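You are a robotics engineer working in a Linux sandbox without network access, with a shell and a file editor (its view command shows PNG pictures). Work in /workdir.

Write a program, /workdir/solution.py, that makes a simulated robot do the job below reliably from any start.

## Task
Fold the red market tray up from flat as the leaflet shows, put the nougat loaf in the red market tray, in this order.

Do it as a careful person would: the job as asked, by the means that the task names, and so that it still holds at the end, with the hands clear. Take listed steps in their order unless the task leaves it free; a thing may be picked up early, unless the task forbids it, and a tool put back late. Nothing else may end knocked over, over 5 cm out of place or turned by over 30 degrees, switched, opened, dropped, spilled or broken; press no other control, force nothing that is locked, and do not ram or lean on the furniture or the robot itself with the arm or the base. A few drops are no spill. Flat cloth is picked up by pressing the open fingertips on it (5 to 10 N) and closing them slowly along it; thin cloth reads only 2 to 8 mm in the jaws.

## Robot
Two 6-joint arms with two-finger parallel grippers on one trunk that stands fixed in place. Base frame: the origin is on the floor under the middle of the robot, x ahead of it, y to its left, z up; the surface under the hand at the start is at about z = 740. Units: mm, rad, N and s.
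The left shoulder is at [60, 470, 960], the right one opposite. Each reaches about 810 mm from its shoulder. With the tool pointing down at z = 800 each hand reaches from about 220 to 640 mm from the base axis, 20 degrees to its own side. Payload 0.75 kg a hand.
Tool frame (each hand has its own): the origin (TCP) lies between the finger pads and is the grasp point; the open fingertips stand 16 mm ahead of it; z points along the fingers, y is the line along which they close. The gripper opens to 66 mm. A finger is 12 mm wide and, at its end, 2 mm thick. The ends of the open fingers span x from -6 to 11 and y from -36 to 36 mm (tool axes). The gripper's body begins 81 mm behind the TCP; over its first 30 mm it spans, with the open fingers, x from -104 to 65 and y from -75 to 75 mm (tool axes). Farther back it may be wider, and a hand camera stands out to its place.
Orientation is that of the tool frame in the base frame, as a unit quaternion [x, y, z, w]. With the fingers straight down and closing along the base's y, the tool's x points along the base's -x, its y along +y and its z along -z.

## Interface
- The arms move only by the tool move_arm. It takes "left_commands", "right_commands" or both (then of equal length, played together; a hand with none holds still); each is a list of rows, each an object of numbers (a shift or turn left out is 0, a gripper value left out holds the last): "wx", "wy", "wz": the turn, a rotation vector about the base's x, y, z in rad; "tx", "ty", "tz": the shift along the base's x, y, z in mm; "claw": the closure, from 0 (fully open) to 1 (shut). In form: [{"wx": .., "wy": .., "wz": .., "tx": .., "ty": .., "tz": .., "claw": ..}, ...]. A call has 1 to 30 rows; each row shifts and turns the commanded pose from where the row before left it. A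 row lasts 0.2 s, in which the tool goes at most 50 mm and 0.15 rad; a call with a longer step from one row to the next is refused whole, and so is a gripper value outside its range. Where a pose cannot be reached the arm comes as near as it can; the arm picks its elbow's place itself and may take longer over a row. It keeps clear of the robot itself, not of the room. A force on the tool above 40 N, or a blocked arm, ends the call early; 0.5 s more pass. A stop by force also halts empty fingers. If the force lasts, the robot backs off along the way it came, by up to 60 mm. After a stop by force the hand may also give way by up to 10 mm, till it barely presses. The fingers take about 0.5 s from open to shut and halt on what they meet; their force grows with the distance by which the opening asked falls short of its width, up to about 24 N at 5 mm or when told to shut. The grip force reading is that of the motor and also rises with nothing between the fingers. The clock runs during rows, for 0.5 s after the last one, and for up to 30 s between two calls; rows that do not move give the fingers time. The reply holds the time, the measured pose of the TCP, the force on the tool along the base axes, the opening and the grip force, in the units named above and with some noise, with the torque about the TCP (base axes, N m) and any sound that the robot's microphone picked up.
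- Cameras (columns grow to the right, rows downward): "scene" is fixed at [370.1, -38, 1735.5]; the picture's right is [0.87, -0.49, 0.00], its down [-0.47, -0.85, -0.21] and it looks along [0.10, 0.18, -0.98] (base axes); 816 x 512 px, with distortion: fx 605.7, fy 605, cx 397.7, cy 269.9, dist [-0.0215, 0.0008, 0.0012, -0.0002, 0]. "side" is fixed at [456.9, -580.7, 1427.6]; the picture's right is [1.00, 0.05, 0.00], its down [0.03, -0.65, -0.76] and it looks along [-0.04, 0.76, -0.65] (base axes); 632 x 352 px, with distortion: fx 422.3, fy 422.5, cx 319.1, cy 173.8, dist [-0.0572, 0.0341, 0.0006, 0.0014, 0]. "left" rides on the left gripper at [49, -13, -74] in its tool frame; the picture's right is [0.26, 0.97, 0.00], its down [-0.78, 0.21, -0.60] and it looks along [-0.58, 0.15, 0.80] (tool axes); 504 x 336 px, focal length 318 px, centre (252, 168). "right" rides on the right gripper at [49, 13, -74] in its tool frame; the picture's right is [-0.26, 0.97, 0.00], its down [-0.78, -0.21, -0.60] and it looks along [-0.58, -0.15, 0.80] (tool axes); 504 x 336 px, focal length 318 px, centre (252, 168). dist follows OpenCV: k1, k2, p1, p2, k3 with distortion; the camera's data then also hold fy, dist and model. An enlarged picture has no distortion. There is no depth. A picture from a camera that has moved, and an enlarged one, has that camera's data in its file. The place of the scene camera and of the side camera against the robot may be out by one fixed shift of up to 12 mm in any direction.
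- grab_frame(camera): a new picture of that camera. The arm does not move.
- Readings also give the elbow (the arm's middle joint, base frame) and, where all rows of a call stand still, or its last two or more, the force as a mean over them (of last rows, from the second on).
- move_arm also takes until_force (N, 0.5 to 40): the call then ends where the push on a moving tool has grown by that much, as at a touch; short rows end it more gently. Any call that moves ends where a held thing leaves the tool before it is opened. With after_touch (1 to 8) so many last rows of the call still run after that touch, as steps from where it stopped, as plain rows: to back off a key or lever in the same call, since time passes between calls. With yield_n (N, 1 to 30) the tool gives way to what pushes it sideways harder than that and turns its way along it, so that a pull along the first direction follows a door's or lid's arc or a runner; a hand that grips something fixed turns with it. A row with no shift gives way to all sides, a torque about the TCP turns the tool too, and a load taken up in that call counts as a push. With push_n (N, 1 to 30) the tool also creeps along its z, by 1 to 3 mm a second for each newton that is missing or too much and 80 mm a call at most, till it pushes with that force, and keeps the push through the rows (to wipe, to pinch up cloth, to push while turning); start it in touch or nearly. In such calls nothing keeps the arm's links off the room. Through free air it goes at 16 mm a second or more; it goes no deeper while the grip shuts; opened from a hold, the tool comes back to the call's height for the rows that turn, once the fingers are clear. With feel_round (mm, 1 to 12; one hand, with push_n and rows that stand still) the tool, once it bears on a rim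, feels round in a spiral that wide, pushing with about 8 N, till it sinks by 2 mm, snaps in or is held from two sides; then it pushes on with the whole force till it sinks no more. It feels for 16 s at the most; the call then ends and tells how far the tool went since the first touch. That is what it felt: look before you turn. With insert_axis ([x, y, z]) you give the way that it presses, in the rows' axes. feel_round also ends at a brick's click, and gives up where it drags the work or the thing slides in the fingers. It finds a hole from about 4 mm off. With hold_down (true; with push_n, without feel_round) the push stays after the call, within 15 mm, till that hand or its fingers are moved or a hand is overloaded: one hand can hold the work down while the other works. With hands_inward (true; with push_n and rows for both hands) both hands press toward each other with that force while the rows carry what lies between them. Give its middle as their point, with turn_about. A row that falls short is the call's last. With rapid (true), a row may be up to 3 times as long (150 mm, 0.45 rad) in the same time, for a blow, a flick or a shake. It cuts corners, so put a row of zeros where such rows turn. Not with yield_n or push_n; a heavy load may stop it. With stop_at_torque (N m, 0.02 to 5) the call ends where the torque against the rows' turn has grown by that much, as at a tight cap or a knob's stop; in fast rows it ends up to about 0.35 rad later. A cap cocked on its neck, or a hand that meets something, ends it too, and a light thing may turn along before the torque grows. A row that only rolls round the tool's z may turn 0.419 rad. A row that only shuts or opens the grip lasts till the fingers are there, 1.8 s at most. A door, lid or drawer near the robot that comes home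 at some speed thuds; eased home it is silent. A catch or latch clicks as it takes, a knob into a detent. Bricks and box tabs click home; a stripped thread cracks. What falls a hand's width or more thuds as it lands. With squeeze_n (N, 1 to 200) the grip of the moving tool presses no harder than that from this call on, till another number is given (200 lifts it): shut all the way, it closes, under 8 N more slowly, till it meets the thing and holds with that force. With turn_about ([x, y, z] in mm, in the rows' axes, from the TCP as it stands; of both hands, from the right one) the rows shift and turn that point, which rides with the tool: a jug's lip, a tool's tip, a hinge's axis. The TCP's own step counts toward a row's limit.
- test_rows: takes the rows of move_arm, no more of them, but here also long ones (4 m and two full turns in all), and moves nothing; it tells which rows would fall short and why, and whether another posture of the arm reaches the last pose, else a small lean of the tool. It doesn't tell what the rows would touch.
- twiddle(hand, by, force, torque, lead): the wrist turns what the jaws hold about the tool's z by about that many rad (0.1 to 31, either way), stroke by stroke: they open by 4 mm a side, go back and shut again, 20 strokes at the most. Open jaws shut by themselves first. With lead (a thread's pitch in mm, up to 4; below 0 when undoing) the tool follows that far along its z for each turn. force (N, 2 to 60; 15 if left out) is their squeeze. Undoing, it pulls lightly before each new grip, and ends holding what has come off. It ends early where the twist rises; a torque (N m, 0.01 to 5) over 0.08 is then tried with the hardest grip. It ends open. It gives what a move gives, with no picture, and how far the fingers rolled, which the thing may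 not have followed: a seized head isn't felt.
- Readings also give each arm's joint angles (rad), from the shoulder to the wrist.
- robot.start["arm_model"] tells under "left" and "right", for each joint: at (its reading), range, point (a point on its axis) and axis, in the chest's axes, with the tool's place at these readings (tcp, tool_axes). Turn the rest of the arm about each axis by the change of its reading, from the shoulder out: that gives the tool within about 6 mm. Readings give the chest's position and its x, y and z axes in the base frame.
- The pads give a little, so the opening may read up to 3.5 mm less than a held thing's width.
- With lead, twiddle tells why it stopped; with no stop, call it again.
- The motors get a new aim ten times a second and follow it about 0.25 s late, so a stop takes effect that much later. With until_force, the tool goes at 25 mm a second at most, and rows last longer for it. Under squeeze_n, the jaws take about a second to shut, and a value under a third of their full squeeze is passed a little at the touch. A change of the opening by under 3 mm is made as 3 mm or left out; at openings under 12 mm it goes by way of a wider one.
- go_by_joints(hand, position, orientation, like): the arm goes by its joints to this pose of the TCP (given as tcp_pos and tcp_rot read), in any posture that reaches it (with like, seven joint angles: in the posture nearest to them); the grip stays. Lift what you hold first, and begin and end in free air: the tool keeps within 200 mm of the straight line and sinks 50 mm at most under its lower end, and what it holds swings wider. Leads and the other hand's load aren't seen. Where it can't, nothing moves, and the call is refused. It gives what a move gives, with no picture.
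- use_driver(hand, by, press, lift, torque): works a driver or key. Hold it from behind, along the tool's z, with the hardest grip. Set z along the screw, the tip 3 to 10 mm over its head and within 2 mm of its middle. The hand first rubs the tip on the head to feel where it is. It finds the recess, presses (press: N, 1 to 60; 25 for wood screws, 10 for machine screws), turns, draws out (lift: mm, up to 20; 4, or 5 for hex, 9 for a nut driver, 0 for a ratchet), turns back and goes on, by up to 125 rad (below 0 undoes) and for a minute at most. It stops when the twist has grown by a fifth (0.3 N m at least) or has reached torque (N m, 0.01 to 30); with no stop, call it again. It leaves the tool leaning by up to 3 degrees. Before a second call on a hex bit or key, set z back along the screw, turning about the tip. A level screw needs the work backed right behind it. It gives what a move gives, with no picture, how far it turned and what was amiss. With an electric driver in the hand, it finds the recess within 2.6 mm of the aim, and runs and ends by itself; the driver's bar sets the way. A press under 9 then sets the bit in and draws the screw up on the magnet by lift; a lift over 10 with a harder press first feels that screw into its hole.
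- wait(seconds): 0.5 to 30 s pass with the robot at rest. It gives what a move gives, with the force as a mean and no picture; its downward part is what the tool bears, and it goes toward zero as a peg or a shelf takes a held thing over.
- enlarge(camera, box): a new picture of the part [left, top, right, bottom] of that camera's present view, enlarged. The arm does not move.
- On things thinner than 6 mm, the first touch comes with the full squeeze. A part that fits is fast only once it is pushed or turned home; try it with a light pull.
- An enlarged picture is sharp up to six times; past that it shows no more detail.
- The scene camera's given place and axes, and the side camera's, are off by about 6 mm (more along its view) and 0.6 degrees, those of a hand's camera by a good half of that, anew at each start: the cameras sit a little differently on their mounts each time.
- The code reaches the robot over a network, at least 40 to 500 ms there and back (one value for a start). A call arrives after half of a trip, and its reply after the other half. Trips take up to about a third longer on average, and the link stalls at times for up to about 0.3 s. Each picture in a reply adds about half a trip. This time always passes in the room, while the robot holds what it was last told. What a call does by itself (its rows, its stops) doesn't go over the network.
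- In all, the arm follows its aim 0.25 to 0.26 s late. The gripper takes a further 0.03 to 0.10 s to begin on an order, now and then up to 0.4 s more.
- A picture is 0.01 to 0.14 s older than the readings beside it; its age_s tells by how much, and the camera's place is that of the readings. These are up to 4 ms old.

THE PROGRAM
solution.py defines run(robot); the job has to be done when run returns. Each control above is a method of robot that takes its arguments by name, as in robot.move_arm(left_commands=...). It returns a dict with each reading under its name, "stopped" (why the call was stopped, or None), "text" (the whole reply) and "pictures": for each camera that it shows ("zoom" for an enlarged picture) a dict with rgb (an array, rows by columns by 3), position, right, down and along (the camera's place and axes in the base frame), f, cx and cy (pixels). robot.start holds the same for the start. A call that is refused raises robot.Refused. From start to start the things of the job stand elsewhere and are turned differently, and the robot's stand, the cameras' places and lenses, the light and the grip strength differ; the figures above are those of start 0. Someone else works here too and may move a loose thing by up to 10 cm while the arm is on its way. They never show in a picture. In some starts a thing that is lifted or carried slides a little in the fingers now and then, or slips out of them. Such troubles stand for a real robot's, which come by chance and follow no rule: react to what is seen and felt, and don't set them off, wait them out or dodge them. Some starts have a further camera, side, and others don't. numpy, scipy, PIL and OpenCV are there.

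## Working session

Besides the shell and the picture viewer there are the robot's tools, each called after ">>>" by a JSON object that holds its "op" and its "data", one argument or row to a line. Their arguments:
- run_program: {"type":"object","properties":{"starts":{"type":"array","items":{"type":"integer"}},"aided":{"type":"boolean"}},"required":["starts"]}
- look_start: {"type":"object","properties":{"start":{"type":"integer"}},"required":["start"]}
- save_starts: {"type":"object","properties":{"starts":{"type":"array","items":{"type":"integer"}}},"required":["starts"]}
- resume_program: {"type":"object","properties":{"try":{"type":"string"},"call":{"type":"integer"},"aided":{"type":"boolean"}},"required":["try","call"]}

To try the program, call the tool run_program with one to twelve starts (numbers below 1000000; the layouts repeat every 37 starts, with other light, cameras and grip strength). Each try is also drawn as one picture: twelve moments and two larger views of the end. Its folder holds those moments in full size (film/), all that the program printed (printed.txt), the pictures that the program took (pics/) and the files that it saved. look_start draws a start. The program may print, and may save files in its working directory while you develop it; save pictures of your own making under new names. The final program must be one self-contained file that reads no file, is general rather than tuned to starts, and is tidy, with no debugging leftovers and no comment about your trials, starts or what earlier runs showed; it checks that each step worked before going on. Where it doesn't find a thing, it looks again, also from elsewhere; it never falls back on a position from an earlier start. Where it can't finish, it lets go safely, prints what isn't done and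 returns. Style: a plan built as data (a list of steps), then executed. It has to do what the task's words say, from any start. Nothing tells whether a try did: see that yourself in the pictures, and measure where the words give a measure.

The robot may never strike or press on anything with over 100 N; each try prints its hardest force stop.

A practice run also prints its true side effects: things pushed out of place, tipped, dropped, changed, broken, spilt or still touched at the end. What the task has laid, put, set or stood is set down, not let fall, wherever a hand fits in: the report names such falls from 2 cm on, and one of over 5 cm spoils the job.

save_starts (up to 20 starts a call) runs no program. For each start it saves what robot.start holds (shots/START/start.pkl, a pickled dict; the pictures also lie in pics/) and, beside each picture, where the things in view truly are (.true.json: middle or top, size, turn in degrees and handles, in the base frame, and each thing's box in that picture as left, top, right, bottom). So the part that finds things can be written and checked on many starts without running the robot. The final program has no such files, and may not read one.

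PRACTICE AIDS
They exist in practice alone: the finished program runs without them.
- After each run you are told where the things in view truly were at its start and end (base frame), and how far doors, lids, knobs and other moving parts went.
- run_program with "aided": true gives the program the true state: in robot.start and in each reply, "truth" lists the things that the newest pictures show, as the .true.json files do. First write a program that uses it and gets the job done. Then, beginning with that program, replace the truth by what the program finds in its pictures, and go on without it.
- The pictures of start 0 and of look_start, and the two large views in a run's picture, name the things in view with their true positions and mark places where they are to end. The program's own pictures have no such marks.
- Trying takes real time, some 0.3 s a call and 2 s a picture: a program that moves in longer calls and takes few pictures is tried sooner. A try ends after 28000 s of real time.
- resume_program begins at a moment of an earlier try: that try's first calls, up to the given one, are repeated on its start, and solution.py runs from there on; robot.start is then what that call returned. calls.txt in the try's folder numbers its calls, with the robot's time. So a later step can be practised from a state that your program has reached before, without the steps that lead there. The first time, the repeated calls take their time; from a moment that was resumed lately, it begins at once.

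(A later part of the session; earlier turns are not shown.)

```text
truly, parts that move: red market tray left inner wall turns from 90 (shut) to 0 (open) degrees: -0 at the start, -0.6 to 108 on the way, 90.9 at the end; red market tray right front ear turns from 90 (shut) to 0 (open) degrees: 0 at the start, 0 to 146.5 on the way, 89.4 at the end; red market tray left wall top turns from 90 (shut) to 0 (open) degrees: -0 at the start, -0.1 to 128.2 on the way, 89.1 at the end; red market tray front wall turns from 90 (shut) to 0 (open) degrees: -0 at the start, -0.2 to 131.3 on the way, 89.2 at the end; red market tray left outer wall turns from 90 (shut) to 0 (open) degrees: 0 at the start, -1.6 to 90.5 on the way, 89.4 at the end; red market tray left back ear turns from 90 (shut) to 0 (open) degrees: 0 at the start, -1.7 to 145.3 on the way, 89.5 at the end; red market tray right outer wall turns from 90 (shut) to 0 (open) degrees: 0 at the start, -6 to 90.6 on the way, 89.4 at the end; red market tray right wall top turns from 90 (shut) to 0 (open) degrees: -0 at the start, -0 to 127.5 on the way, 89.3 at the end
finished @401,-56/90 w+=91 e++=90 e-+=90 w-=90 e+-=90 e--=91 o+=86 t+=64 i+=95 o-=93 t-=80 i-=94

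start 6: the program ran to its end; ended at 1202 s after 433 calls; force stops 0; side effects: none; picture: runs/072_start6/film.png
truly, at the start (base frame, mm): red market tray middle [328.0, 19.0, 741.0], turned -53.0 degrees; nougat loaf middle [451.0, -222.0, 757.0], turned -77.0 degrees; red market tray inside top [331.0, 21.0, 742.0], turned -53.0 degrees; red market tray back wall middle [388.0, 64.0, 741.0], turned to -0.0 degrees (shut 90.0, open 0.0); red market tray left back ear middle [320.0, 152.0, 741.0], turned to 0.0 degrees (shut 90.0, open 0.0); red market tray left outer wall middle [259.0, 110.0, 741.0], turned to 0.0 degrees (shut 90.0, open 0.0); red market tray left wall top middle [243.0, 130.0, 741.0], turned to -0.0 degrees (shut 90.0, open 0.0); red market tray right front ear middle [336.0, -114.0, 741.0], turned to 0.0 degrees (shut 90.0, open 0.0); red market tray front wall middle [268.0, -27.0, 741.0], turned to -0.0 degrees (shut 90.0, open 0.0); red market tray right inner wall middle [428.0, -113.0, 741.0], turned to -0.0 degrees (shut 90.0, open 0.0); red market tray right wall top middle [413.0, -93.0, 741.0], turned to -0.0 degrees (shut 90.0, open 0.0); red market tray left inner wall middle [228.0, 151.0, 741.0], turned to -0.0 degrees (shut 90.0, open 0.0); red market tray left front ear middle [202.0, 62.0, 741.0], turned to -0.0 degrees (shut 90.0, open 0.0); red market tray right back ear middle [454.0, -25.0, 741.0], turned to 0.0 degrees (shut 90.0, open 0.0); red market tray right outer wall middle [397.0, -72.0, 741.0], turned to 0.0 degrees (shut 90.0, open 0.0); leaflet middle [667.0, 81.0, 873.0], turned -73.0 degrees
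truly, at the end (base frame, mm): red market tray middle [397.0, -43.0, 741.0], turned -91.0 degrees; nougat loaf middle [396.0, -49.0, 759.0], turned -90.0 degrees; red market tray inside top [401.0, -43.0, 742.0], turned -91.0 degrees; red market tray right wall top middle [396.0, -132.0, 788.0], turned to 89.8 degrees (shut 90.0, open 0.0); red market tray right front ear middle [366.0, -132.0, 763.0], turned to 89.4 degrees (shut 90.0, open 0.0); red market tray right outer wall middle [396.0, -134.0, 765.0], turned to 89.4 degrees (shut 90.0, open 0.0); red market tray right inner wall middle [396.0, -129.0, 765.0], turned to 89.3 degrees (shut 90.0, open 0.0); red market tray right back ear middle [426.0, -132.0, 763.0], turned to 89.4 degrees (shut 90.0, open 0.0); red market tray front wall middle [345.0, -43.0, 764.0], turned to 90.6 degrees (shut 90.0, open 0.0); red market tray left wall top middle [398.0, 46.0, 788.0], turned to 88.1 degrees (shut 90.0, open 0.0); red market tray left front ear middle [368.0, 46.0, 763.0], turned to 89.5 degrees (shut 90.0, open 0.0); red market tray left outer wall middle [398.0, 48.0, 765.0], turned to 89.4 degrees (shut 90.0, open 0.0); red market tray left inner wall middle [398.0, 43.0, 765.0], turned to 91.4 degrees (shut 90.0, open 0.0)
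truly, parts that move: red market tray back wall turns from 90 (shut) to 0 (open) degrees: -0 at the start, -0.1 to 131.3 on the way, 89.2 at the end; red market tray left back ear turns from 90 (shut) to 0 (open) degrees: 0 at the start, 0 to 145.8 on the way, 89.4 at the end; red market tray left outer wall turns from 90 (shut) to 0 (open) degrees: 0 at the start, -6.7 to 90.5 on the way, 89.4 at the end; red market tray left wall top turns from 90 (shut) to 0 (open) degrees: -0 at the start, -1.7 to 142.8 on the way, 88.1 at the end; red market tray right front ear turns from 90 (shut) to 0 (open) degrees: 0 at the start, -1.6 to 144.5 on the way, 89.4 at the end; red market tray front wall turns from 90 (shut) to 0 (open) degrees: -0 at the start, -0.4 to 129.6 on the way, 90.6 at the end; red market tray right inner wall turns from 90 (shut) to 0 (open) degrees: -0 at the start, -0.6 to 106.5 on the way, 89.3 at the end; red market tray right wall top turns from 90 (shut) to 0 (open) degrees: -0 at the start, -0.4 to 136.9 on the way, 89.8 at the end
finished @396,-52/90 w+=92 e++=89 e-+=90 w-=89 e+-=90 e--=91 o+=86 t+=65 i+=95 o-=93 t-=79 i-=94

start 16: the program ran to its end; ended at 1181 s after 446 calls; force stops 0; side effects: none; picture: runs/072_start16/film.png
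truly, at the start (base frame, mm): red market tray middle [382.0, 244.0, 741.0], turned 87.0 degrees; nougat loaf middle [465.0, -109.0, 757.0], turned 34.0 degrees; red market tray inside top [378.0, 245.0, 742.0], turned 87.0 degrees; red market tray left inner wall middle [373.0, 79.0, 741.0], turned to -0.0 degrees (shut 90.0, open 0.0); red market tray left wall top middle [374.0, 104.0, 741.0], turned to -0.0 degrees (shut 90.0, open 0.0); red market tray left outer wall middle [375.0, 130.0, 741.0], turned to 0.0 degrees (shut 90.0, open 0.0); red market tray left back ear middle [302.0, 138.0, 741.0], turned to 0.0 degrees (shut 90.0, open 0.0); red market tray left front ear middle [449.0, 130.0, 741.0], turned to -0.0 degrees (shut 90.0, open 0.0); red market tray back wall middle [306.0, 249.0, 741.0], turned to -0.0 degrees (shut 90.0, open 0.0); red market tray right back ear middle [314.0, 359.0, 741.0], turned to 0.0 degrees (shut 90.0, open 0.0); red market tray right outer wall middle [388.0, 359.0, 741.0], turned to 0.0 degrees (shut 90.0, open 0.0); red market tray right wall top middle [390.0, 385.0, 741.0], turned to -0.0 degrees (shut 90.0, open 0.0); red market tray right inner wall middle [391.0, 410.0, 741.0], turned to -0.0 degrees (shut 90.0, open 0.0); red market tray front wall middle [457.0, 240.0, 741.0], turned to -0.0 degrees (shut 90.0, open 0.0); red market tray right front ear middle [462.0, 351.0, 741.0], turned to 0.0 degrees (shut 90.0, open 0.0); leaflet middle [650.0, 213.0, 873.0], turned -77.0 degrees
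truly, at the end (base frame, mm): red market tray middle [381.0, -53.0, 741.0], turned 91.0 degrees; nougat loaf middle [381.0, -51.0, 759.0], turned -88.0 degrees; red market tray inside top [377.0, -54.0, 742.0], turned 91.0 degrees; red market tray left wall top middle [383.0, -142.0, 788.0], turned to 89.1 degrees (shut 90.0, open 0.0); red market tray left back ear middle [354.0, -143.0, 762.0], turned to 89.5 degrees (shut 90.0, open 0.0); red market tray left outer wall middle [383.0, -144.0, 765.0], turned to 89.4 degrees (shut 90.0, open 0.0); red market tray left inner wall middle [383.0, -139.0, 765.0], turned to 90.1 degrees (shut 90.0, open 0.0); red market tray left front ear middle [413.0, -141.0, 763.0], turned to 89.4 degrees (shut 90.0, open 0.0); red market tray back wall middle [330.0, -55.0, 764.0], turned to 90.9 degrees (shut 90.0, open 0.0); leaflet middle [650.0, 213.0, 873.0], turned -77.0 degrees; red market tray right wall top middle [379.0, 35.0, 788.0], turned to 89.9 degrees (shut 90.0, open 0.0); red market tray front wall middle [434.0, -52.0, 764.0], turned to 89.2 degrees (shut 90.0, open 0.0); red market tray right back ear middle [350.0, 35.0, 762.0], turned to 89.5 degrees (shut 90.0, open 0.0); red market tray right outer wall middle [379.0, 38.0, 765.0], turned to 89.4 degrees (shut 90.0, open 0.0)
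truly, parts that move: red market tray left inner wall turns from 90 (shut) to 0 (open) degrees: -0 at the start, -0 to 108.5 on the way, 90.1 at the end; red market tray left wall top turns from 90 (shut) to 0 (open) degrees: -0 at the start, -0 to 140.4 on the way, 89.1 at the end; red market tray left outer wall turns from 90 (shut) to 0 (open) degrees: 0 at the start, -3.9 to 90.5 on the way, 89.4 at the end; red market tray left back ear turns from 90 (shut) to 0 (open) degrees: 0 at the start, -0.6 to 142.1 on the way, 89.5 at the end; red market tray left front ear turns from 90 (shut) to 0 (open) degrees: -0 at the start, -1.3 to 145.8 on the way, 89.4 at the end; red market tray back wall turns from 90 (shut) to 0 (open) degrees: -0 at the start, -0.2 to 130.4 on the way, 90.9 at the end; red market tray right back ear turns from 90 (shut) to 0 (open) degrees: 0 at the start, 0 to 143.2 on the way, 89.5 at the end; red market tray right outer wall turns from 90 (shut) to 0 (open) degrees: 0 at the start, -3.9 to 90.6 on the way, 89.4 at the end
finished @382,-52/91 w+=93 e++=87 e-+=90 w-=90 e+-=86 e--=90 o+=88 t+=65 i+=95 o-=90 t-=67 i-=94

start 7: the program ran to its end; ended at 1618 s after 555 calls; force stops 0; side effects: none; picture: runs/072_start7/film.png
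truly, at the start (base frame, mm): red market tray middle [392.0, 112.0, 741.0], turned 84.0 degrees; nougat loaf middle [441.0, -232.0, 757.0], turned -27.0 degrees; red market tray inside top [388.0, 112.0, 742.0], turned 84.0 degrees; red market tray left inner wall middle [374.0, -53.0, 741.0], turned to -0.0 degrees (shut 90.0, open 0.0); red market tray left wall top middle [377.0, -28.0, 741.0], turned to -0.0 degrees (shut 90.0, open 0.0); red market tray left outer wall middle [380.0, -2.0, 741.0], turned to 0.0 degrees (shut 90.0, open 0.0); red market tray left back ear middle [307.0, 10.0, 741.0], turned to 0.0 degrees (shut 90.0, open 0.0); red market tray left front ear middle [454.0, -7.0, 741.0], turned to -0.0 degrees (shut 90.0, open 0.0); red market tray right back ear middle [331.0, 230.0, 741.0], turned to 0.0 degrees (shut 90.0, open 0.0); red market tray right outer wall middle [405.0, 225.0, 741.0], turned to 0.0 degrees (shut 90.0, open 0.0); red market tray right wall top middle [408.0, 251.0, 741.0], turned to -0.0 degrees (shut 90.0, open 0.0); red market tray right inner wall middle [411.0, 276.0, 741.0], turned to -0.0 degrees (shut 90.0, open 0.0); red market tray back wall middle [317.0, 120.0, 741.0], turned to -0.0 degrees (shut 90.0, open 0.0); red market tray right front ear middle [478.0, 213.0, 741.0], turned to 0.0 degrees (shut 90.0, open 0.0); red market tray front wall middle [468.0, 103.0, 741.0], turned to -0.0 degrees (shut 90.0, open 0.0); leaflet middle [665.0, 61.0, 873.0], turned -90.0 degrees
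truly, at the end (base frame, mm): red market tray middle [382.0, -47.0, 741.0], turned 91.0 degrees; nougat loaf middle [382.0, -47.0, 759.0], turned -89.0 degrees; red market tray inside top [378.0, -47.0, 742.0], turned 91.0 degrees; red market tray left wall top middle [383.0, -136.0, 788.0], turned to 89.0 degrees (shut 90.0, open 0.0); red market tray left back ear middle [353.0, -136.0, 763.0], turned to 89.5 degrees (shut 90.0, open 0.0); red market tray left outer wall middle [383.0, -138.0, 765.0], turned to 89.4 degrees (shut 90.0, open 0.0); red market tray left inner wall middle [383.0, -133.0, 765.0], turned to 90.1 degrees (shut 90.0, open 0.0); red market tray left front ear middle [413.0, -136.0, 763.0], turned to 89.4 degrees (shut 90.0, open 0.0); red market tray back wall middle [330.0, -48.0, 764.0], turned to 90.7 degrees (shut 90.0, open 0.0); red market tray right wall top middle [381.0, 42.0, 788.0], turned to 89.2 degrees (shut 90.0, open 0.0); red market tray right back ear middle [351.0, 41.0, 763.0], turned to 89.5 degrees (shut 90.0, open 0.0); red market tray right outer wall middle [381.0, 44.0, 765.0], turned to 89.4 degrees (shut 90.0, open 0.0); red market tray right inner wall middle [381.0, 39.0, 765.0], turned to 90.0 degrees (shut 90.0, open 0.0)
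truly, parts that move: red market tray left inner wall turns from 90 (shut) to 0 (open) degrees: -0 at the start, -0.1 to 107.3 on the way, 90.1 at the end; red market tray left wall top turns from 90 (shut) to 0 (open) degrees: -0 at the start, -0 to 137 on the way, 89 at the end; red market tray left outer wall turns from 90 (shut) to 0 (open) degrees: 0 at the start, -1.1 to 90.3 on the way, 89.4 at the end; red market tray left back ear turns from 90 (shut) to 0 (open) degrees: 0 at the start, -1.8 to 145.4 on the way, 89.5 at the end; red market tray left front ear turns from 90 (shut) to 0 (open) degrees: -0 at the start, -1.1 to 145.9 on the way, 89.4 at the end; red market tray right back ear turns from 90 (shut) to 0 (open) degrees: 0 at the start, 0 to 143 on the way, 89.5 at the end; red market tray right outer wall turns from 90 (shut) to 0 (open) degrees: 0 at the start, -7 to 90.7 on the way, 89.4 at the end; red market tray right wall top turns from 90 (shut) to 0 (open) degrees: -0 at the start, -0 to 116 on the way, 89.2 at the end
finished @382,-48/91 w+=92 e++=86 e-+=90 w-=91 e+-=87 e--=90 o+=90 t+=57 i+=82 o-=89 t-=68 i-=94

start 28: the program ran to its end; ended at 187 s after 63 calls; force stops 0; side effects: none; picture: runs/072_start28/film.png
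truly, at the start (base frame, mm): red market tray middle [445.0, 103.0, 741.0], turned 170.0 degrees; nougat loaf middle [440.0, -219.0, 757.0], turned -110.0 degrees; red market tray inside top [444.0, 99.0, 742.0], turned 170.0 degrees; red market tray right front ear middle [349.0, 195.0, 741.0], turned to 0.0 degrees (shut 90.0, open 0.0); red market tray right outer wall middle [332.0, 123.0, 741.0], turned to 0.0 degrees (shut 90.0, open 0.0); red market tray front wall middle [458.0, 177.0, 741.0], turned to -0.0 degrees (shut 90.0, open 0.0); red market tray right wall top middle [307.0, 127.0, 741.0], turned to -0.0 degrees (shut 90.0, open 0.0); red market tray right inner wall middle [282.0, 132.0, 741.0], turned to -0.0 degrees (shut 90.0, open 0.0); red market tray right back ear middle [323.0, 49.0, 741.0], turned to 0.0 degrees (shut 90.0, open 0.0); red market tray back wall middle [432.0, 28.0, 741.0], turned to -0.0 degrees (shut 90.0, open 0.0); red market tray left front ear middle [567.0, 157.0, 741.0], turned to -0.0 degrees (shut 90.0, open 0.0); red market tray left outer wall middle [557.0, 83.0, 741.0], turned to 0.0 degrees (shut 90.0, open 0.0); red market tray left wall top middle [583.0, 79.0, 741.0], turned to -0.0 degrees (shut 90.0, open 0.0); red market tray left back ear middle [541.0, 11.0, 741.0], turned to 0.0 degrees (shut 90.0, open 0.0); red market tray left inner wall middle [608.0, 74.0, 741.0], turned to -0.0 degrees (shut 90.0, open 0.0)
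truly, at the end (base frame, mm): red market tray middle [445.0, 103.0, 741.0], turned 170.0 degrees; nougat loaf middle [440.0, -219.0, 757.0], turned -110.0 degrees; red market tray inside top [444.0, 99.0, 742.0], turned 170.0 degrees; red market tray right front ear middle [349.0, 195.0, 741.0], turned to 0.0 degrees (shut 90.0, open 0.0); red market tray front wall middle [458.0, 177.0, 741.0], turned to -0.0 degrees (shut 90.0, open 0.0); red market tray right inner wall middle [282.0, 132.0, 741.0], turned to -0.0 degrees (shut 90.0, open 0.0); red market tray right wall top middle [307.0, 127.0, 741.0], turned to -0.0 degrees (shut 90.0, open 0.0); red market tray right outer wall middle [332.0, 123.0, 741.0], turned to 0.0 degrees (shut 90.0, open 0.0); red market tray left front ear middle [567.0, 157.0, 741.0], turned to -0.0 degrees (shut 90.0, open 0.0); red market tray right back ear middle [323.0, 49.0, 741.0], turned to 0.0 degrees (shut 90.0, open 0.0)
truly, parts that move: red market tray right front ear turns from 90 (shut) to 0 (open) degrees: 0 at the start, 0 to 0 on the way, 0 at the end; red market tray right outer wall turns from 90 (shut) to 0 (open) degrees: 0 at the start, 0 to 0 on the way, 0 at the end; red market tray front wall turns from 90 (shut) to 0 (open) degrees: -0 at the start, -0 to -0 on the way, -0 at the end; red market tray right wall top turns from 90 (shut) to 0 (open) degrees: -0 at the start, -0 to -0 on the way, -0 at the end; red market tray right inner wall turns from 90 (shut) to 0 (open) degrees: -0 at the start, -0 to -0 on the way, -0 at the end; red market tray right back ear turns from 90 (shut) to 0 (open) degrees: 0 at the start, 0 to 0 on the way, 0 at the end; red market tray back wall turns from 90 (shut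) to 0 (open) degrees: -0 at the start, -0 to -0 on the way, -0 at the end; red market tray left front ear turns from 90 (shut) to 0 (open) degrees: -0 at the start, -0 to -0 on the way, -0 at the end
move the loaf out of the way: missed the loaf
move the loaf out of the way: missed the loaf
move the loaf out of the way: missed the loaf
move the loaf out of the way: missed the loaf
FAILED move the loaf out of the way

start 4: the program ran to its end; ended at 1345 s after 471 calls; force stops 0; side effects: none; picture: runs/072_start4/film.png
truly, at the start (base frame, mm): red market tray middle [522.0, 216.0, 741.0], turned -167.0 degrees; nougat loaf middle [416.0, -117.0, 757.0], turned -87.0 degrees; red market tray inside top [523.0, 212.0, 742.0], turned -167.0 degrees; red market tray right front ear middle [398.0, 264.0, 741.0], turned to 0.0 degrees (shut 90.0, open 0.0); red market tray front wall middle [506.0, 290.0, 741.0], turned to -0.0 degrees (shut 90.0, open 0.0); red market tray right outer wall middle [411.0, 191.0, 741.0], turned to 0.0 degrees (shut 90.0, open 0.0); red market tray right wall top middle [386.0, 185.0, 741.0], turned to -0.0 degrees (shut 90.0, open 0.0); red market tray right inner wall middle [361.0, 180.0, 741.0], turned to -0.0 degrees (shut 90.0, open 0.0); red market tray right back ear middle [431.0, 120.0, 741.0], turned to 0.0 degrees (shut 90.0, open 0.0); red market tray left front ear middle [614.0, 313.0, 741.0], turned to -0.0 degrees (shut 90.0, open 0.0); red market tray back wall middle [539.0, 142.0, 741.0], turned to -0.0 degrees (shut 90.0, open 0.0); red market tray left outer wall middle [634.0, 241.0, 741.0], turned to 0.0 degrees (shut 90.0, open 0.0); red market tray left wall top middle [659.0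, 247.0, 741.0], turned to -0.0 degrees (shut 90.0, open 0.0); red market tray left inner wall middle [684.0, 252.0, 741.0], turned to -0.0 degrees (shut 90.0, open 0.0); red market tray left back ear middle [647.0, 168.0, 741.0], turned to 0.0 degrees (shut 90.0, open 0.0)
truly, at the end (base frame, mm): red market tray middle [405.0, 92.0, 741.0], turned -88.0 degrees; nougat loaf middle [543.0, -265.0, 757.0], turned -1.0 degrees; red market tray inside top [409.0, 92.0, 742.0], turned -88.0 degrees; red market tray left wall top middle [401.0, 211.0, 780.0], turned to 46.1 degrees (shut 90.0, open 0.0); red market tray left inner wall middle [401.0, 189.0, 789.0], turned to 66.8 degrees (shut 90.0, open 0.0); red market tray right inner wall middle [411.0, -74.0, 742.0], turned to -0.0 degrees (shut 90.0, open 0.0); red market tray right front ear middle [372.0, 0.0, 768.0], turned to 84.3 degrees (shut 90.0, open 0.0); red market tray right wall top middle [410.0, -48.0, 741.0], turned to 0.3 degrees (shut 90.0, open 0.0); red market tray left outer wall middle [401.0, 197.0, 760.0], turned to 51.6 degrees (shut 90.0, open 0.0); red market tray left front ear middle [366.0, 181.0, 768.0], turned to 84.1 degrees (shut 90.0, open 0.0); red market tray right outer wall middle [409.0, -23.0, 741.0], turned to 0.4 degrees (shut 90.0, open 0.0); red market tray right back ear middle [444.0, 3.0, 768.0], turned to 84.3 degrees (shut 90.0, open 0.0); red market tray left back ear middle [437.0, 184.0, 768.0], turned to 83.7 degrees (shut 90.0, open 0.0); red market tray front wall middle [347.0, 90.0, 764.0], turned to 75.7 degrees (shut 90.0, open 0.0); red market tray back wall middle [463.0, 94.0, 764.0], turned to 76.2 degrees (shut 90.0, open 0.0)
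truly, parts that move: red market tray right front ear turns from 90 (shut) to 0 (open) degrees: 0 at the start, -1.6 to 145.9 on the way, 84.3 at the end; red market tray front wall turns from 90 (shut) to 0 (open) degrees: -0 at the start, -0.2 to 129.5 on the way, 75.7 at the end; red market tray right outer wall turns from 90 (shut) to 0 (open) degrees: 0 at the start, -2.1 to 1.6 on the way, 0.4 at the end; red market tray right wall top turns from 90 (shut) to 0 (open) degrees: -0 at the start, -0 to 0.6 on the way, 0.3 at the end; red market tray right inner wall turns from 90 (shut) to 0 (open) degrees: -0 at the start, -0 to -0 on the way, -0 at the end; red market tray right back ear turns from 90 (shut) to 0 (open) degrees: 0 at the start, 0 to 146.5 on the way, 84.3 at the end; red market tray left front ear turns from 90 (shut) to 0 (open) degrees: -0 at the start, -0 to 143.9 on the way, 84.1 at the end; red market tray back wall turns from 90 (shut) to 0 (open) degrees: -0 at the start, -0.1 to 130.5 on the way, 76.2 at the end
FAILED close the left end

start 25: the program ran to its end; ended at 1456 s after 565 calls; force stops 0; side effects: none; picture: runs/072_start25/film.png
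truly, at the start (base frame, mm): red market tray middle [443.0, 285.0, 741.0], turned 132.0 degrees; nougat loaf middle [445.0, -241.0, 757.0], turned 144.0 degrees; red market tray inside top [440.0, 282.0, 742.0], turned 132.0 degrees; red market tray right front ear middle [423.0, 417.0, 741.0], turned to 0.0 degrees (shut 90.0, open 0.0); red market tray right outer wall middle [366.0, 370.0, 741.0], turned to 0.0 degrees (shut 90.0, open 0.0); red market tray right wall top middle [349.0, 389.0, 741.0], turned to -0.0 degrees (shut 90.0, open 0.0); red market tray right inner wall middle [332.0, 407.0, 741.0], turned to -0.0 degrees (shut 90.0, open 0.0); red market tray front wall middle [499.0, 336.0, 741.0], turned to -0.0 degrees (shut 90.0, open 0.0); red market tray right back ear middle [314.0, 317.0, 741.0], turned to 0.0 degrees (shut 90.0, open 0.0); red market tray left back ear middle [463.0, 153.0, 741.0], turned to 0.0 degrees (shut 90.0, open 0.0); red market tray back wall middle [387.0, 234.0, 741.0], turned to -0.0 degrees (shut 90.0, open 0.0); red market tray left front ear middle [572.0, 253.0, 741.0], turned to -0.0 degrees (shut 90.0, open 0.0); red market tray left outer wall middle [520.0, 200.0, 741.0], turned to 0.0 degrees (shut 90.0, open 0.0); red market tray left inner wall middle [555.0, 163.0, 741.0], turned to -0.0 degrees (shut 90.0, open 0.0); red market tray left wall top middle [538.0, 181.0, 741.0], turned to -0.0 degrees (shut 90.0, open 0.0); leaflet middle [774.0, 22.0, 873.0], turned -87.0 degrees
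truly, at the end (base frame, mm): red market tray middle [456.0, -15.0, 741.0], turned 62.0 degrees; nougat loaf middle [548.0, -264.0, 757.0], turned 179.0 degrees; red market tray inside top [452.0, -13.0, 742.0], turned 62.0 degrees; red market tray right inner wall middle [520.0, 103.0, 793.0], turned to 21.8 degrees (shut 90.0, open 0.0); red market tray left wall top middle [413.0, -93.0, 788.0], turned to 89.3 degrees (shut 90.0, open 0.0); red market tray left front ear middle [440.0, -107.0, 763.0], turned to 89.4 degrees (shut 90.0, open 0.0); red market tray left outer wall middle [412.0, -95.0, 765.0], turned to 89.5 degrees (shut 90.0, open 0.0); red market tray right back ear middle [472.0, 78.0, 763.0], turned to 86.4 degrees (shut 90.0, open 0.0); red market tray right wall top middle [519.0, 101.0, 768.0], turned to 32.6 degrees (shut 90.0, open 0.0); red market tray left inner wall middle [414.0, -91.0, 765.0], turned to 91.3 degrees (shut 90.0, open 0.0); red market tray left back ear middle [388.0, -79.0, 763.0], turned to 89.5 degrees (shut 90.0, open 0.0); red market tray right outer wall middle [509.0, 82.0, 753.0], turned to 31.3 degrees (shut 90.0, open 0.0); red market tray right front ear middle [525.0, 50.0, 763.0], turned to 83.9 degrees (shut 90.0, open 0.0); red market tray back wall middle [410.0, 9.0, 765.0], turned to 90.7 degrees (shut 90.0, open 0.0); red market tray front wall middle [502.0, -40.0, 765.0], turned to 89.1 degrees (shut 90.0, open 0.0); leaflet middle [774.0, 22.0, 873.0], turned -87.0 degrees
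truly, parts that move: red market tray right front ear turns from 90 (shut) to 0 (open) degrees: 0 at the start, 0 to 145.6 on the way, 83.9 at the end; red market tray right outer wall turns from 90 (shut) to 0 (open) degrees: 0 at the start, -7.2 to 90.5 on the way, 31.3 at the end; red market tray right wall top turns from 90 (shut) to 0 (open) degrees: -0 at the start, -1 to 134.1 on the way, 32.6 at the end; red market tray right inner wall turns from 90 (shut) to 0 (open) degrees: -0 at the start, -1.3 to 135.1 on the way, 21.8 at the end; red market tray front wall turns from 90 (shut) to 0 (open) degrees: -0 at the start, -0.2 to 132.4 on the way, 89.1 at the end; red market tray right back ear turns from 90 (shut) to 0 (open) degrees: 0 at the start, 0 to 143.1 on the way, 86.4 at the end; red market tray left back ear turns from 90 (shut) to 0 (open) degrees: 0 at the start, -2 to 142.3 on the way, 89.5 at the end; red market tray back wall turns from 90 (shut) to 0 (open) degrees: -0 at the start, -0.2 to 130.1 on the way, 90.7 at the end
FAILED press the tabs home

start 3: the program ran to its end; ended at 1384 s after 479 calls; force stops 0; side effects: none; picture: runs/072_start3/film.png
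truly, at the start (base frame, mm): red market tray middle [466.0, 37.0, 741.0], turned -51.0 degrees; nougat loaf middle [435.0, -216.0, 757.0], turned -169.0 degrees; red market tray inside top [469.0, 39.0, 742.0], turned -51.0 degrees; red market tray left inner wall middle [361.0, 165.0, 741.0], turned to -0.0 degrees (shut 90.0, open 0.0); red market tray left wall top middle [377.0, 145.0, 741.0], turned to -0.0 degrees (shut 90.0, open 0.0); red market tray left outer wall middle [393.0, 125.0, 741.0], turned to 0.0 degrees (shut 90.0, open 0.0); red market tray left back ear middle [453.0, 169.0, 741.0], turned to 0.0 degrees (shut 90.0, open 0.0); red market tray left front ear middle [339.0, 75.0, 741.0], turned to -0.0 degrees (shut 90.0, open 0.0); red market tray back wall middle [525.0, 85.0, 741.0], turned to -0.0 degrees (shut 90.0, open 0.0); red market tray right front ear middle [480.0, -96.0, 741.0], turned to 0.0 degrees (shut 90.0, open 0.0); red market tray front wall middle [408.0, -11.0, 741.0], turned to -0.0 degrees (shut 90.0, open 0.0); red market tray right outer wall middle [539.0, -52.0, 741.0], turned to 0.0 degrees (shut 90.0, open 0.0); red market tray right wall top middle [555.0, -71.0, 741.0], turned to -0.0 degrees (shut 90.0, open 0.0); red market tray right inner wall middle [571.0, -91.0, 741.0], turned to -0.0 degrees (shut 90.0, open 0.0); red market tray right back ear middle [594.0, -2.0, 741.0], turned to 0.0 degrees (shut 90.0, open 0.0); leaflet middle [787.0, 150.0, 873.0], turned -95.0 degrees
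truly, at the end (base frame, mm): red market tray middle [396.0, -23.0, 741.0], turned -93.0 degrees; nougat loaf middle [540.0, -267.0, 757.0], turned 179.0 degrees; red market tray inside top [400.0, -23.0, 742.0], turned -93.0 degrees; red market tray left wall top middle [401.0, 66.0, 788.0], turned to 88.8 degrees (shut 90.0, open 0.0); red market tray left front ear middle [372.0, 67.0, 762.0], turned to 89.5 degrees (shut 90.0, open 0.0); red market tray left outer wall middle [402.0, 68.0, 765.0], turned to 89.4 degrees (shut 90.0, open 0.0); red market tray left inner wall middle [401.0, 63.0, 765.0], turned to 90.3 degrees (shut 90.0, open 0.0); red market tray left back ear middle [432.0, 64.0, 763.0], turned to 89.4 degrees (shut 90.0, open 0.0); red market tray front wall middle [345.0, -20.0, 765.0], turned to 91.5 degrees (shut 90.0, open 0.0); red market tray back wall middle [449.0, -26.0, 765.0], turned to 88.8 degrees (shut 90.0, open 0.0); red market tray right inner wall middle [388.0, -159.0, 774.0], turned to 1.2 degrees (shut 90.0, open 0.0); red market tray right front ear middle [362.0, -112.0, 762.0], turned to 83.2 degrees (shut 90.0, open 0.0); red market tray right wall top middle [388.0, -160.0, 749.0], turned to 84.5 degrees (shut 90.0, open 0.0); red market tray right back ear middle [421.0, -115.0, 763.0], turned to 83.8 degrees (shut 90.0, open 0.0); red market tray right outer wall middle [389.0, -137.0, 744.0], turned to 6.6 degrees (shut 90.0, open 0.0)
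truly, parts that move: red market tray left inner wall turns from 90 (shut) to 0 (open) degrees: -0 at the start, -1.6 to 120.2 on the way, 90.3 at the end; red market tray left wall top turns from 90 (shut) to 0 (open) degrees: -0 at the start, -1.6 to 145 on the way, 88.8 at the end; red market tray left outer wall turns from 90 (shut) to 0 (open) degrees: 0 at the start, -5.5 to 90.6 on the way, 89.4 at the end; red market tray left back ear turns from 90 (shut) to 0 (open) degrees: 0 at the start, 0 to 145.8 on the way, 89.4 at the end; red market tray left front ear turns from 90 (shut) to 0 (open) degrees: -0 at the start, -0 to 143.3 on the way, 89.5 at the end; red market tray back wall turns from 90 (shut) to 0 (open) degrees: -0 at the start, -0 to 131.6 on the way, 88.8 at the end; red market tray right front ear turns from 90 (shut) to 0 (open) degrees: 0 at the start, -1.2 to 140.4 on the way, 83.2 at the end; red market tray front wall turns from 90 (shut) to 0 (open) degrees: -0 at the start, -0.1 to 130.4 on the way, 91.5 at the end
FAILED close the right end

start 24: the program ran to its end; ended at 1234 s after 452 calls; force stops 0; side effects: none; picture: runs/072_start24/film.png
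truly, at the start (base frame, mm): red market tray middle [468.0, 9.0, 741.0], turned -114.0 degrees; nougat loaf middle [517.0, -221.0, 757.0], turned 104.0 degrees; red market tray inside top [472.0, 7.0, 742.0], turned -114.0 degrees; red market tray right inner wall middle [400.0, -142.0, 741.0], turned to -0.0 degrees (shut 90.0, open 0.0); red market tray right wall top middle [411.0, -119.0, 741.0], turned to -0.0 degrees (shut 90.0, open 0.0); red market tray right outer wall middle [421.0, -96.0, 741.0], turned to 0.0 degrees (shut 90.0, open 0.0); red market tray right front ear middle [355.0, -62.0, 741.0], turned to 0.0 degrees (shut 90.0, open 0.0); red market tray right back ear middle [490.0, -123.0, 741.0], turned to 0.0 degrees (shut 90.0, open 0.0); red market tray front wall middle [399.0, 40.0, 741.0], turned to -0.0 degrees (shut 90.0, open 0.0); red market tray left front ear middle [447.0, 140.0, 741.0], turned to -0.0 degrees (shut 90.0, open 0.0); red market tray back wall middle [537.0, -23.0, 741.0], turned to -0.0 degrees (shut 90.0, open 0.0); red market tray left outer wall middle [516.0, 113.0, 741.0], turned to 0.0 degrees (shut 90.0, open 0.0); red market tray left wall top middle [526.0, 136.0, 741.0], turned to -0.0 degrees (shut 90.0, open 0.0); red market tray left inner wall middle [537.0, 160.0, 741.0], turned to -0.0 degrees (shut 90.0, open 0.0); red market tray left back ear middle [581.0, 79.0, 741.0], turned to 0.0 degrees (shut 90.0, open 0.0)
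truly, at the end (base frame, mm): red market tray middle [381.0, -50.0, 741.0], turned -90.0 degrees; nougat loaf middle [378.0, -48.0, 759.0], turned 91.0 degrees; red market tray inside top [385.0, -50.0, 742.0], turned -90.0 degrees; red market tray right wall top middle [380.0, -139.0, 788.0], turned to 88.9 degrees (shut 90.0, open 0.0); red market tray right front ear middle [351.0, -138.0, 762.0], turned to 89.5 degrees (shut 90.0, open 0.0); red market tray right outer wall middle [380.0, -141.0, 765.0], turned to 89.4 degrees (shut 90.0, open 0.0); red market tray right inner wall middle [380.0, -136.0, 765.0], turned to 90.3 degrees (shut 90.0, open 0.0); red market tray right back ear middle [410.0, -139.0, 763.0], turned to 89.4 degrees (shut 90.0, open 0.0); red market tray front wall middle [329.0, -50.0, 764.0], turned to 90.8 degrees (shut 90.0, open 0.0); red market tray left wall top middle [381.0, 39.0, 788.0], turned to 88.9 degrees (shut 90.0, open 0.0); red market tray left front ear middle [352.0, 39.0, 762.0], turned to 89.5 degrees (shut 90.0, open 0.0); red market tray left outer wall middle [381.0, 41.0, 765.0], turned to 89.4 degrees (shut 90.0, open 0.0); red market tray left inner wall middle [381.0, 36.0, 765.0], turned to 90.3 degrees (shut 90.0, open 0.0); red market tray back wall middle [433.0, -50.0, 764.0], turned to 89.3 degrees (shut 90.0, open 0.0)
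truly, parts that move: red market tray right inner wall turns from 90 (shut) to 0 (open) degrees: -0 at the start, -0.1 to 108.7 on the way, 90.3 at the end; red market tray right wall top turns from 90 (shut) to 0 (open) degrees: -0 at the start, -0.2 to 136.3 on the way, 88.9 at the end; red market tray right outer wall turns from 90 (shut) to 0 (open) degrees: 0 at the start, -4 to 90.6 on the way, 89.4 at the end; red market tray right front ear turns from 90 (shut) to 0 (open) degrees: 0 at the start, -1.4 to 144.2 on the way, 89.5 at the end; red market tray right back ear turns from 90 (shut) to 0 (open) degrees: 0 at the start, -1 to 145.7 on the way, 89.4 at the end; red market tray front wall turns from 90 (shut) to 0 (open) degrees: -0 at the start, -0.2 to 130.3 on the way, 90.8 at the end; red market tray left front ear turns from 90 (shut) to 0 (open) degrees: -0 at the start, -0 to 142.6 on the way, 89.5 at the end; red market tray back wall turns from 90 (shut) to 0 (open) degrees: -0 at the start, -0.1 to 131.6 on the way, 89.3 at the end
finished @384,-50/90 w+=92 e++=86 e-+=90 w-=90 e+-=85 e--=90 o+=89 t+=63 i+=95 o-=89 t-=76 i-=94

start 35: the program ran to its end; ended at 1137 s after 426 calls; force stops 1, the hardest at 40 N; side effects: none; picture: runs/072_start35/film.png
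truly, at the start (base frame, mm): red market tray middle [520.0, 212.0, 741.0], turned -88.0 degrees; nougat loaf middle [432.0, -51.0, 757.0], turned 165.0 degrees; red market tray inside top [524.0, 212.0, 742.0], turned -88.0 degrees; red market tray left inner wall middle [513.0, 378.0, 741.0], turned to -0.0 degrees (shut 90.0, open 0.0); red market tray left front ear middle [442.0, 320.0, 741.0], turned to -0.0 degrees (shut 90.0, open 0.0); red market tray left wall top middle [514.0, 352.0, 741.0], turned to -0.0 degrees (shut 90.0, open 0.0); red market tray left outer wall middle [515.0, 326.0, 741.0], turned to 0.0 degrees (shut 90.0, open 0.0); red market tray left back ear middle [589.0, 325.0, 741.0], turned to 0.0 degrees (shut 90.0, open 0.0); red market tray front wall middle [444.0, 209.0, 741.0], turned to -0.0 degrees (shut 90.0, open 0.0); red market tray back wall middle [595.0, 215.0, 741.0], turned to -0.0 degrees (shut 90.0, open 0.0); leaflet middle [755.0, 284.0, 873.0], turned -96.0 degrees; red market tray right front ear middle [450.0, 99.0, 741.0], turned to 0.0 degrees (shut 90.0, open 0.0); red market tray right outer wall middle [524.0, 98.0, 741.0], turned to 0.0 degrees (shut 90.0, open 0.0); red market tray right inner wall middle [526.0, 47.0, 741.0], turned to -0.0 degrees (shut 90.0, open 0.0); red market tray right wall top middle [525.0, 72.0, 741.0], turned to -0.0 degrees (shut 90.0, open 0.0); red market tray right back ear middle [598.0, 104.0, 741.0], turned to 0.0 degrees (shut 90.0, open 0.0)
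truly, at the end (base frame, mm): red market tray middle [388.0, -56.0, 741.0], turned -93.0 degrees; nougat loaf middle [389.0, -57.0, 759.0], turned -93.0 degrees; red market tray inside top [392.0, -56.0, 742.0], turned -93.0 degrees; red market tray right wall top middle [384.0, -145.0, 788.0], turned to 91.6 degrees (shut 90.0, open 0.0); red market tray right front ear middle [355.0, -143.0, 763.0], turned to 89.5 degrees (shut 90.0, open 0.0); red market tray right outer wall middle [384.0, -147.0, 765.0], turned to 89.4 degrees (shut 90.0, open 0.0); red market tray right inner wall middle [384.0, -142.0, 765.0], turned to 88.5 degrees (shut 90.0, open 0.0); red market tray right back ear middle [414.0, -146.0, 763.0], turned to 89.4 degrees (shut 90.0, open 0.0); hive body middle [372.0, -750.0, 791.0], turned -90.0 degrees; hive roof middle [550.0, -695.0, 778.0], turned -90.0 degrees; red market tray front wall middle [337.0, -53.0, 764.0], turned to 90.8 degrees (shut 90.0, open 0.0); red market tray left wall top middle [393.0, 33.0, 788.0], turned to 88.1 degrees (shut 90.0, open 0.0); red market tray back wall middle [441.0, -59.0, 764.0], turned to 89.2 degrees (shut 90.0, open 0.0); red market tray left front ear middle [364.0, 34.0, 763.0], turned to 89.5 degrees (shut 90.0, open 0.0); red market tray left outer wall middle [393.0, 35.0, 765.0], turned to 89.4 degrees (shut 90.0, open 0.0)
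truly, parts that move: red market tray left inner wall turns from 90 (shut) to 0 (open) degrees: -0 at the start, -0.9 to 122.7 on the way, 91.5 at the end; red market tray left front ear turns from 90 (shut) to 0 (open) degrees: -0 at the start, -0 to 143.3 on the way, 89.5 at the end; red market tray left wall top turns from 90 (shut) to 0 (open) degrees: -0 at the start, -0.9 to 142.8 on the way, 88.1 at the end; red market tray left outer wall turns from 90 (shut) to 0 (open) degrees: 0 at the start, -6.2 to 90.6 on the way, 89.4 at the end; red market tray left back ear turns from 90 (shut) to 0 (open) degrees: 0 at the start, 0 to 144.6 on the way, 89.4 at the end; red market tray front wall turns from 90 (shut) to 0 (open) degrees: -0 at the start, -0.1 to 130.2 on the way, 90.8 at the end; red market tray back wall turns from 90 (shut) to 0 (open) degrees: -0 at the start, -0.1 to 131.4 on the way, 89.2 at the end; red market tray right front ear turns from 90 (shut) to 0 (open) degrees: 0 at the start, -1.4 to 143.9 on the way, 89.5 at the end
finished @388,-49/88 w+=93 e++=86 e-+=89 w-=91 e+-=88 e--=90 o+=91 t+=65 i+=95 o-=86 t-=81 i-=94
```

```bash
cd /workdir && dev/S 072; cat runs/072_start28/log.txt | grep -v "travel" | cut -c1-220 | tail -30
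```

```text
072_start10 
  [0] [1] slide 
  [2] pinch lift to(280,230,66,1) bend [3] to(364,160,90) pinch to(406,300,80) move!1.25 lift to(420,195,100) move!1.57 LEAFLET MOVED [ 3. -1.  0.  0.] bend 
  [4] to(406,-50,90) move!1.09 tuck tuck [5] to(378,90,90) move!1.06 tuck tuck [6] crease roll [7] to(392,-50,90) crease roll C2 
  [8] [9] seat C2 [10] [11] slide
072_start16 
  [0] [1] slide 
  [2] to(308,300,86,4) pinch lift bend [3] pinch to(406,300,80) lift to(434,230,100) move!1.10 bend 
  [4] to(392,-50,90) move!1.02 tuck tuck [5] to(406,90,90) move!1.06 tuck tuck [6] crease roll [7] to(378,-50,90) crease roll C2 
  [8] [9] seat C2 [10] [11] slide
072_start20 
  [0] [1] slide 
  [2] pinch to(280,265,75,8) <73 stopped in row 9 (left hand): the force > lift bend [3] to(392,195,90) move!1.11 pinch to(406,300,80) move!1.27 lift to(420,230,90) move!1.67 LEAFLET MOVED [10. -7.  0.  0.] tilt1 bend {off  e+++11} 
  [4] to(406,-50,90) move!1.09 {off  e+++11} {off  e+++11} tuck {off  e+++11} tuck {off  e+++11} {off  e+++11} [5] to(364,90,90) move!1.07 {off  e+++10} {off  e+++10} tuck tuck [6] crease roll C2 [7] to(392,-50,90) crease roll C2 
  [8] [9] [10] [11] slide
072_start24 
  [0] [1] slide 
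  [2] to(350,300,65,8) pinch lift to(350,300,79,4) bend [3] pinch to(476,300,80) lift to(476,300,100) bend 
  [4] to(392,-50,90) move!1.02 tuck tuck [5] to(406,90,90) move!1.08 tuck tuck [6] crease roll [7] to(378,-50,90) crease roll C2 
  [8] [9] seat C2 [10] [11] slide
072_start25 
  [0] [1] slide 
  [2] pinch lift to(340,300,101,9) bend [3] to(466,300,90) pinch lift bend 
  [4] to(410,-50,90) move!1.11 tuck tuck [5] to(410,90,90) move!1.05 tuck tuck [6] crease roll [7] to(424,-50,80) crease {off  o++28} roll C2 {off  o++27} {off [6.6, 10.5, 0.4] o++23} 
  [8] [9] seat!1.07 seat!1.04 TILT <419 left hand out of reach, approached as fa> {off [6.0, 7.8, 0.4] o++32 o--10} seat!1.45 <440 left hand out of reach, approached as fa> <446 left hand out of reach, approached as fa> seat!1.42 <466 left hand out of reach, approached as fa> {off [8.0, 14.6, 0.9] o++47 o--11} seat seat!1.03 {off [8.7, 8.9, 0.1] o++39 o--13} seat!1.37 seat!1.35 {off [9.4, 10.7, 0.9] o++38 o--15} seat seat!1.16 {off [9.1, 10.7, 0.8] o++36 o--17} Traceback (most recent call last):
072_start28 
  [0] [1] slide slide slide slide Traceback (most recent call last):
072_start3 
  [0] [1] slide 
  [2] to(430,300,130) pinch lift to(402,300,95,5) bend!1.03 [3] pinch to(472,300,80) lift to(472,300,100) bend {off  e+++13} 
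  [4] to(402,-50,90) move!1.08 {off  e+++13} {off  e+++13} tuck {off  e+++13} tuck {off  e+++13} {off  e+++13} [5] to(402,90,90) move!1.08 {off  e+++13} {off  e+++13} tuck tuck [6] crease roll C2 [7] to(402,-15,90) crease {off [37.7, 39.4, 40.3] o--10} {off [1.0, 12.2, 0.3] } crease {off [0.4, 6.9, 0.5] o-+12} {off  o-+11} {off [38.4, 34.3, 38.7] o-+11} crease!2.14 <412 right hand out of reach, approached as f> <413 right hand out of reach, approached as f> {off [44.2, 56.8, 66.2] o-+11} {off [37.5, 21.2, 90.3] w--19 o-+11} to(402,-50,80) {off  w--14 o-+13} {off [46.4, 53.8, 42.2] w--15 o-+13} crease!2.14 <457 right hand out of reach, approached as f> <458 right hand out of reach, approached as f> {off [50.5, 55.7, 67.7] w--13 o-+14} {off [37.0, 20.5, 90.9] w--18 o-+13} Traceback (most recent call last):
072_start31 
  [0] [1] slide 
  [2] pinch to(280,195,91,5) lift bend [3] to(378,125,90) pinch to(378,300,100) move!1.50 LEAFLET MOVED [ 3.  3.  0. -1.] lift to(420,125,100) move!1.84 LEAFLET MOVED [13. -7.  0. -1.] tilt1 bend {off  e-++13} 
  [4] to(392,-50,90) move!1.03 {off  e-++13} {off  e-++13} tuck tuck [5] to(378,20,90) tuck tuck [6] crease roll [7] to(392,-50,90) crease roll C2 
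  [8] [9] seat C2 [10] [11] slide
072_start35 
  [0] [1] slide 
  [2] to(346,300,92,5) <57 stopped in row 11 (left hand): the force> pinch lift bend [3] pinch to(472,300,80) lift to(472,300,100) bend 
  [4] to(402,-50,90) move!1.07 tuck tuck [5] to(416,90,90) move!1.08 tuck tuck [6] crease roll C2 [7] to(388,-50,90) crease roll C2 
  [8] [9] [10] [11] slide
072_start4 
  [0] [1] slide 
  [2] to(458,300,12,6) pinch lift to(346,300,11,8) bend {off  e--+11} [3] to(472,300,90) {off  e--+10} pinch {off  e--+10} lift bend 
  [4] to(388,-50,90) move!1.01 tuck tuck [5] to(402,90,90) move!1.05 tuck tuck [6] crease roll roll roll roll Traceback (most recent call last):
072_start6 
  [0] [1] slide 
  [2] to(350,195,127) pinch lift to(308,160,97,6) bend [3] pinch to(434,265,80) move!1.43 lift to(420,265,100) move!1.58 LEAFLET MOVED [2. 1. 0. 0.] LEAFLET MOVED [ 2.  3.  0. -1.] bend 
  [4] to(406,-50,90) move!1.09 tuck tuck [5] to(378,90,90) move!1.08 tuck tuck [6] crease roll C2 [7] to(392,-50,90) crease roll C2 
  [8] [9] [10] [11] slide {off [2.4, 5.2, 0.5] }
072_start7 
  [0] [1] slide 
  [2] to(312,265,83,7) pinch pinch pinch lift bend [3] to(466,300,90) pinch lift bend {off  e+++10} 
  [4] to(396,-50,90) move!1.04 {off  e+++10} {off  e+++10} tuck tuck [5] to(410,90,90) move!1.07 tuck tuck [6] crease roll roll roll [7] to(382,-50,90) crease roll C2 
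  [8] [9] seat C2 [10] [11] slide
#### STEP 0 find the blank and the loaf
LOAF [ 439.5 -218.5   70.5] off [-0.5  0.5  0.5] z 757.0 tilt 0
SURVEY @445,109/170  [-0.3  5.7  0.5] {'near_edge': 252.0, 'leaflet': array([733., -15.,   0.]), 'loaf': array([ 439.5, -218.5,   70.5]), 'tray': None} misfit inf
LOAF [ 439.5 -218.5   70.5] off [-0.5  0.5  0.5] z 757.0 tilt 0
LOAF [ 437.5 -215.5   71. ] off [-2.5  3.5  1. ] z 757.0 tilt 0
SURVEY @441,106/170  [-3.7  3.3  0.5] {'near_edge': 252.0, 'leaflet': array([725., -13.,   0.]), 'loaf': array([ 437.5, -215.5,   71. ]), 'tray': None} misfit 1.102324963908114
LOAF [ 437.5 -215.5   71. ] off [-2.5  3.5  1. ] z 757.0 tilt 0
## saved s0 call 43 real 147 sim 124
#### STEP 1 move the loaf out of the way
 * slide_loaf right option 0 strain 0.56
   45 reach_for_loaf<reach_for_loaf  r e[1,1,0] r[0,0,0] F[-2,-2,2] w66.0 | 
LOAF [ 437.5 -215.5   71. ] off [-2.5  3.5  1. ] z 757.0 tilt 0
 * slide_loaf right option 0 strain 0.56
   50 reach_for_loaf<reach_for_loaf  r e[2,1,-1] r[0,0,0] F[3,2,1] w66.0 | 
LOAF [ 437.5 -215.5   71. ] off [-2.5  3.5  1. ] z 757.0 tilt 0
 * slide_loaf right option 0 strain 0.56
   55 reach_for_loaf<reach_for_loaf  r e[0,1,-1] r[0,0,0] F[1,0,0] w66.0 | 
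LOAF [ 437.5 -215.5   71. ] off [-2.5  3.5  1. ] z 757.0 tilt 0
 * slide_loaf right option 0 strain 0.56
   60 reach_for_loaf<reach_for_loaf  r e[0,0,-1] r[0,0,0] F[-3,-2,-3] w66.0 | 
LOAF [ 437.5 -215.5   71. ] off [-2.5  3.5  1. ] z 757.0 tilt 0
Traceback (most recent call last):
  File "solution.py", line 1697, in play
    try: carry_out(job,step)
         ~~~~~~~~~^^^^^^^^^^
  File "solution.py", line 1589, in carry_out
    raise Failed("it did not work")
<run_path>.Failed: it did not work

## saved fail call 63 real 242 sim 187
```

```bash
cd /workdir && ls runs/072_start28/pics | tail -12; cat dev/mont.py; python3 dev/mont.py 072_start28 right 2 500 -4:
```

```text
068_right.json
068_right.png
070_zoom.json
070_zoom.png
074_right.json
074_right.png
076_zoom.json
076_zoom.png
080_right.json
080_right.png
082_zoom.json
082_zoom.png
"""mont.py RUN SUBSTRING COLS WIDTH [slice] -> dev/a.png"""
import sys,glob,numpy as np,cv2
from PIL import Image
d=sorted(glob.glob('/workdir/runs/'+(sys.argv[1] if sys.argv[1]!='-' else '')+'*/'))[-1]
fs=[f for f in sorted(glob.glob(d+'pics/*.png')) if any(s in f.split('/')[-1] for s in sys.argv[2].split(','))]
if len(sys.argv)>5: fs=eval('fs['+sys.argv[5]+']')
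cols,W=int(sys.argv[3]),int(sys.argv[4]); H=W*2//3; ims=[]
for f in fs:
    im=Image.open(f).convert('RGB'); k=min(W/im.width,H/im.height); c=Image.new('RGB',(W,H)); c.paste(im.resize((int(im.width*k),int(im.height*k)),Image.LANCZOS)); a=np.array(c)
    cv2.putText(a,f.split('/')[-1][:-4],(2,14),0,.5,(255,255,0),1); ims.append(a)
while len(ims)%cols: ims.append(ims[0]*0)
Image.fromarray(np.vstack([np.hstack(ims[k:k+cols]) for k in range(0,len(ims),cols)])).save('/workdir/dev/a.png'); print(d,len(fs))
/workdir/runs/072_start28/ 4
```

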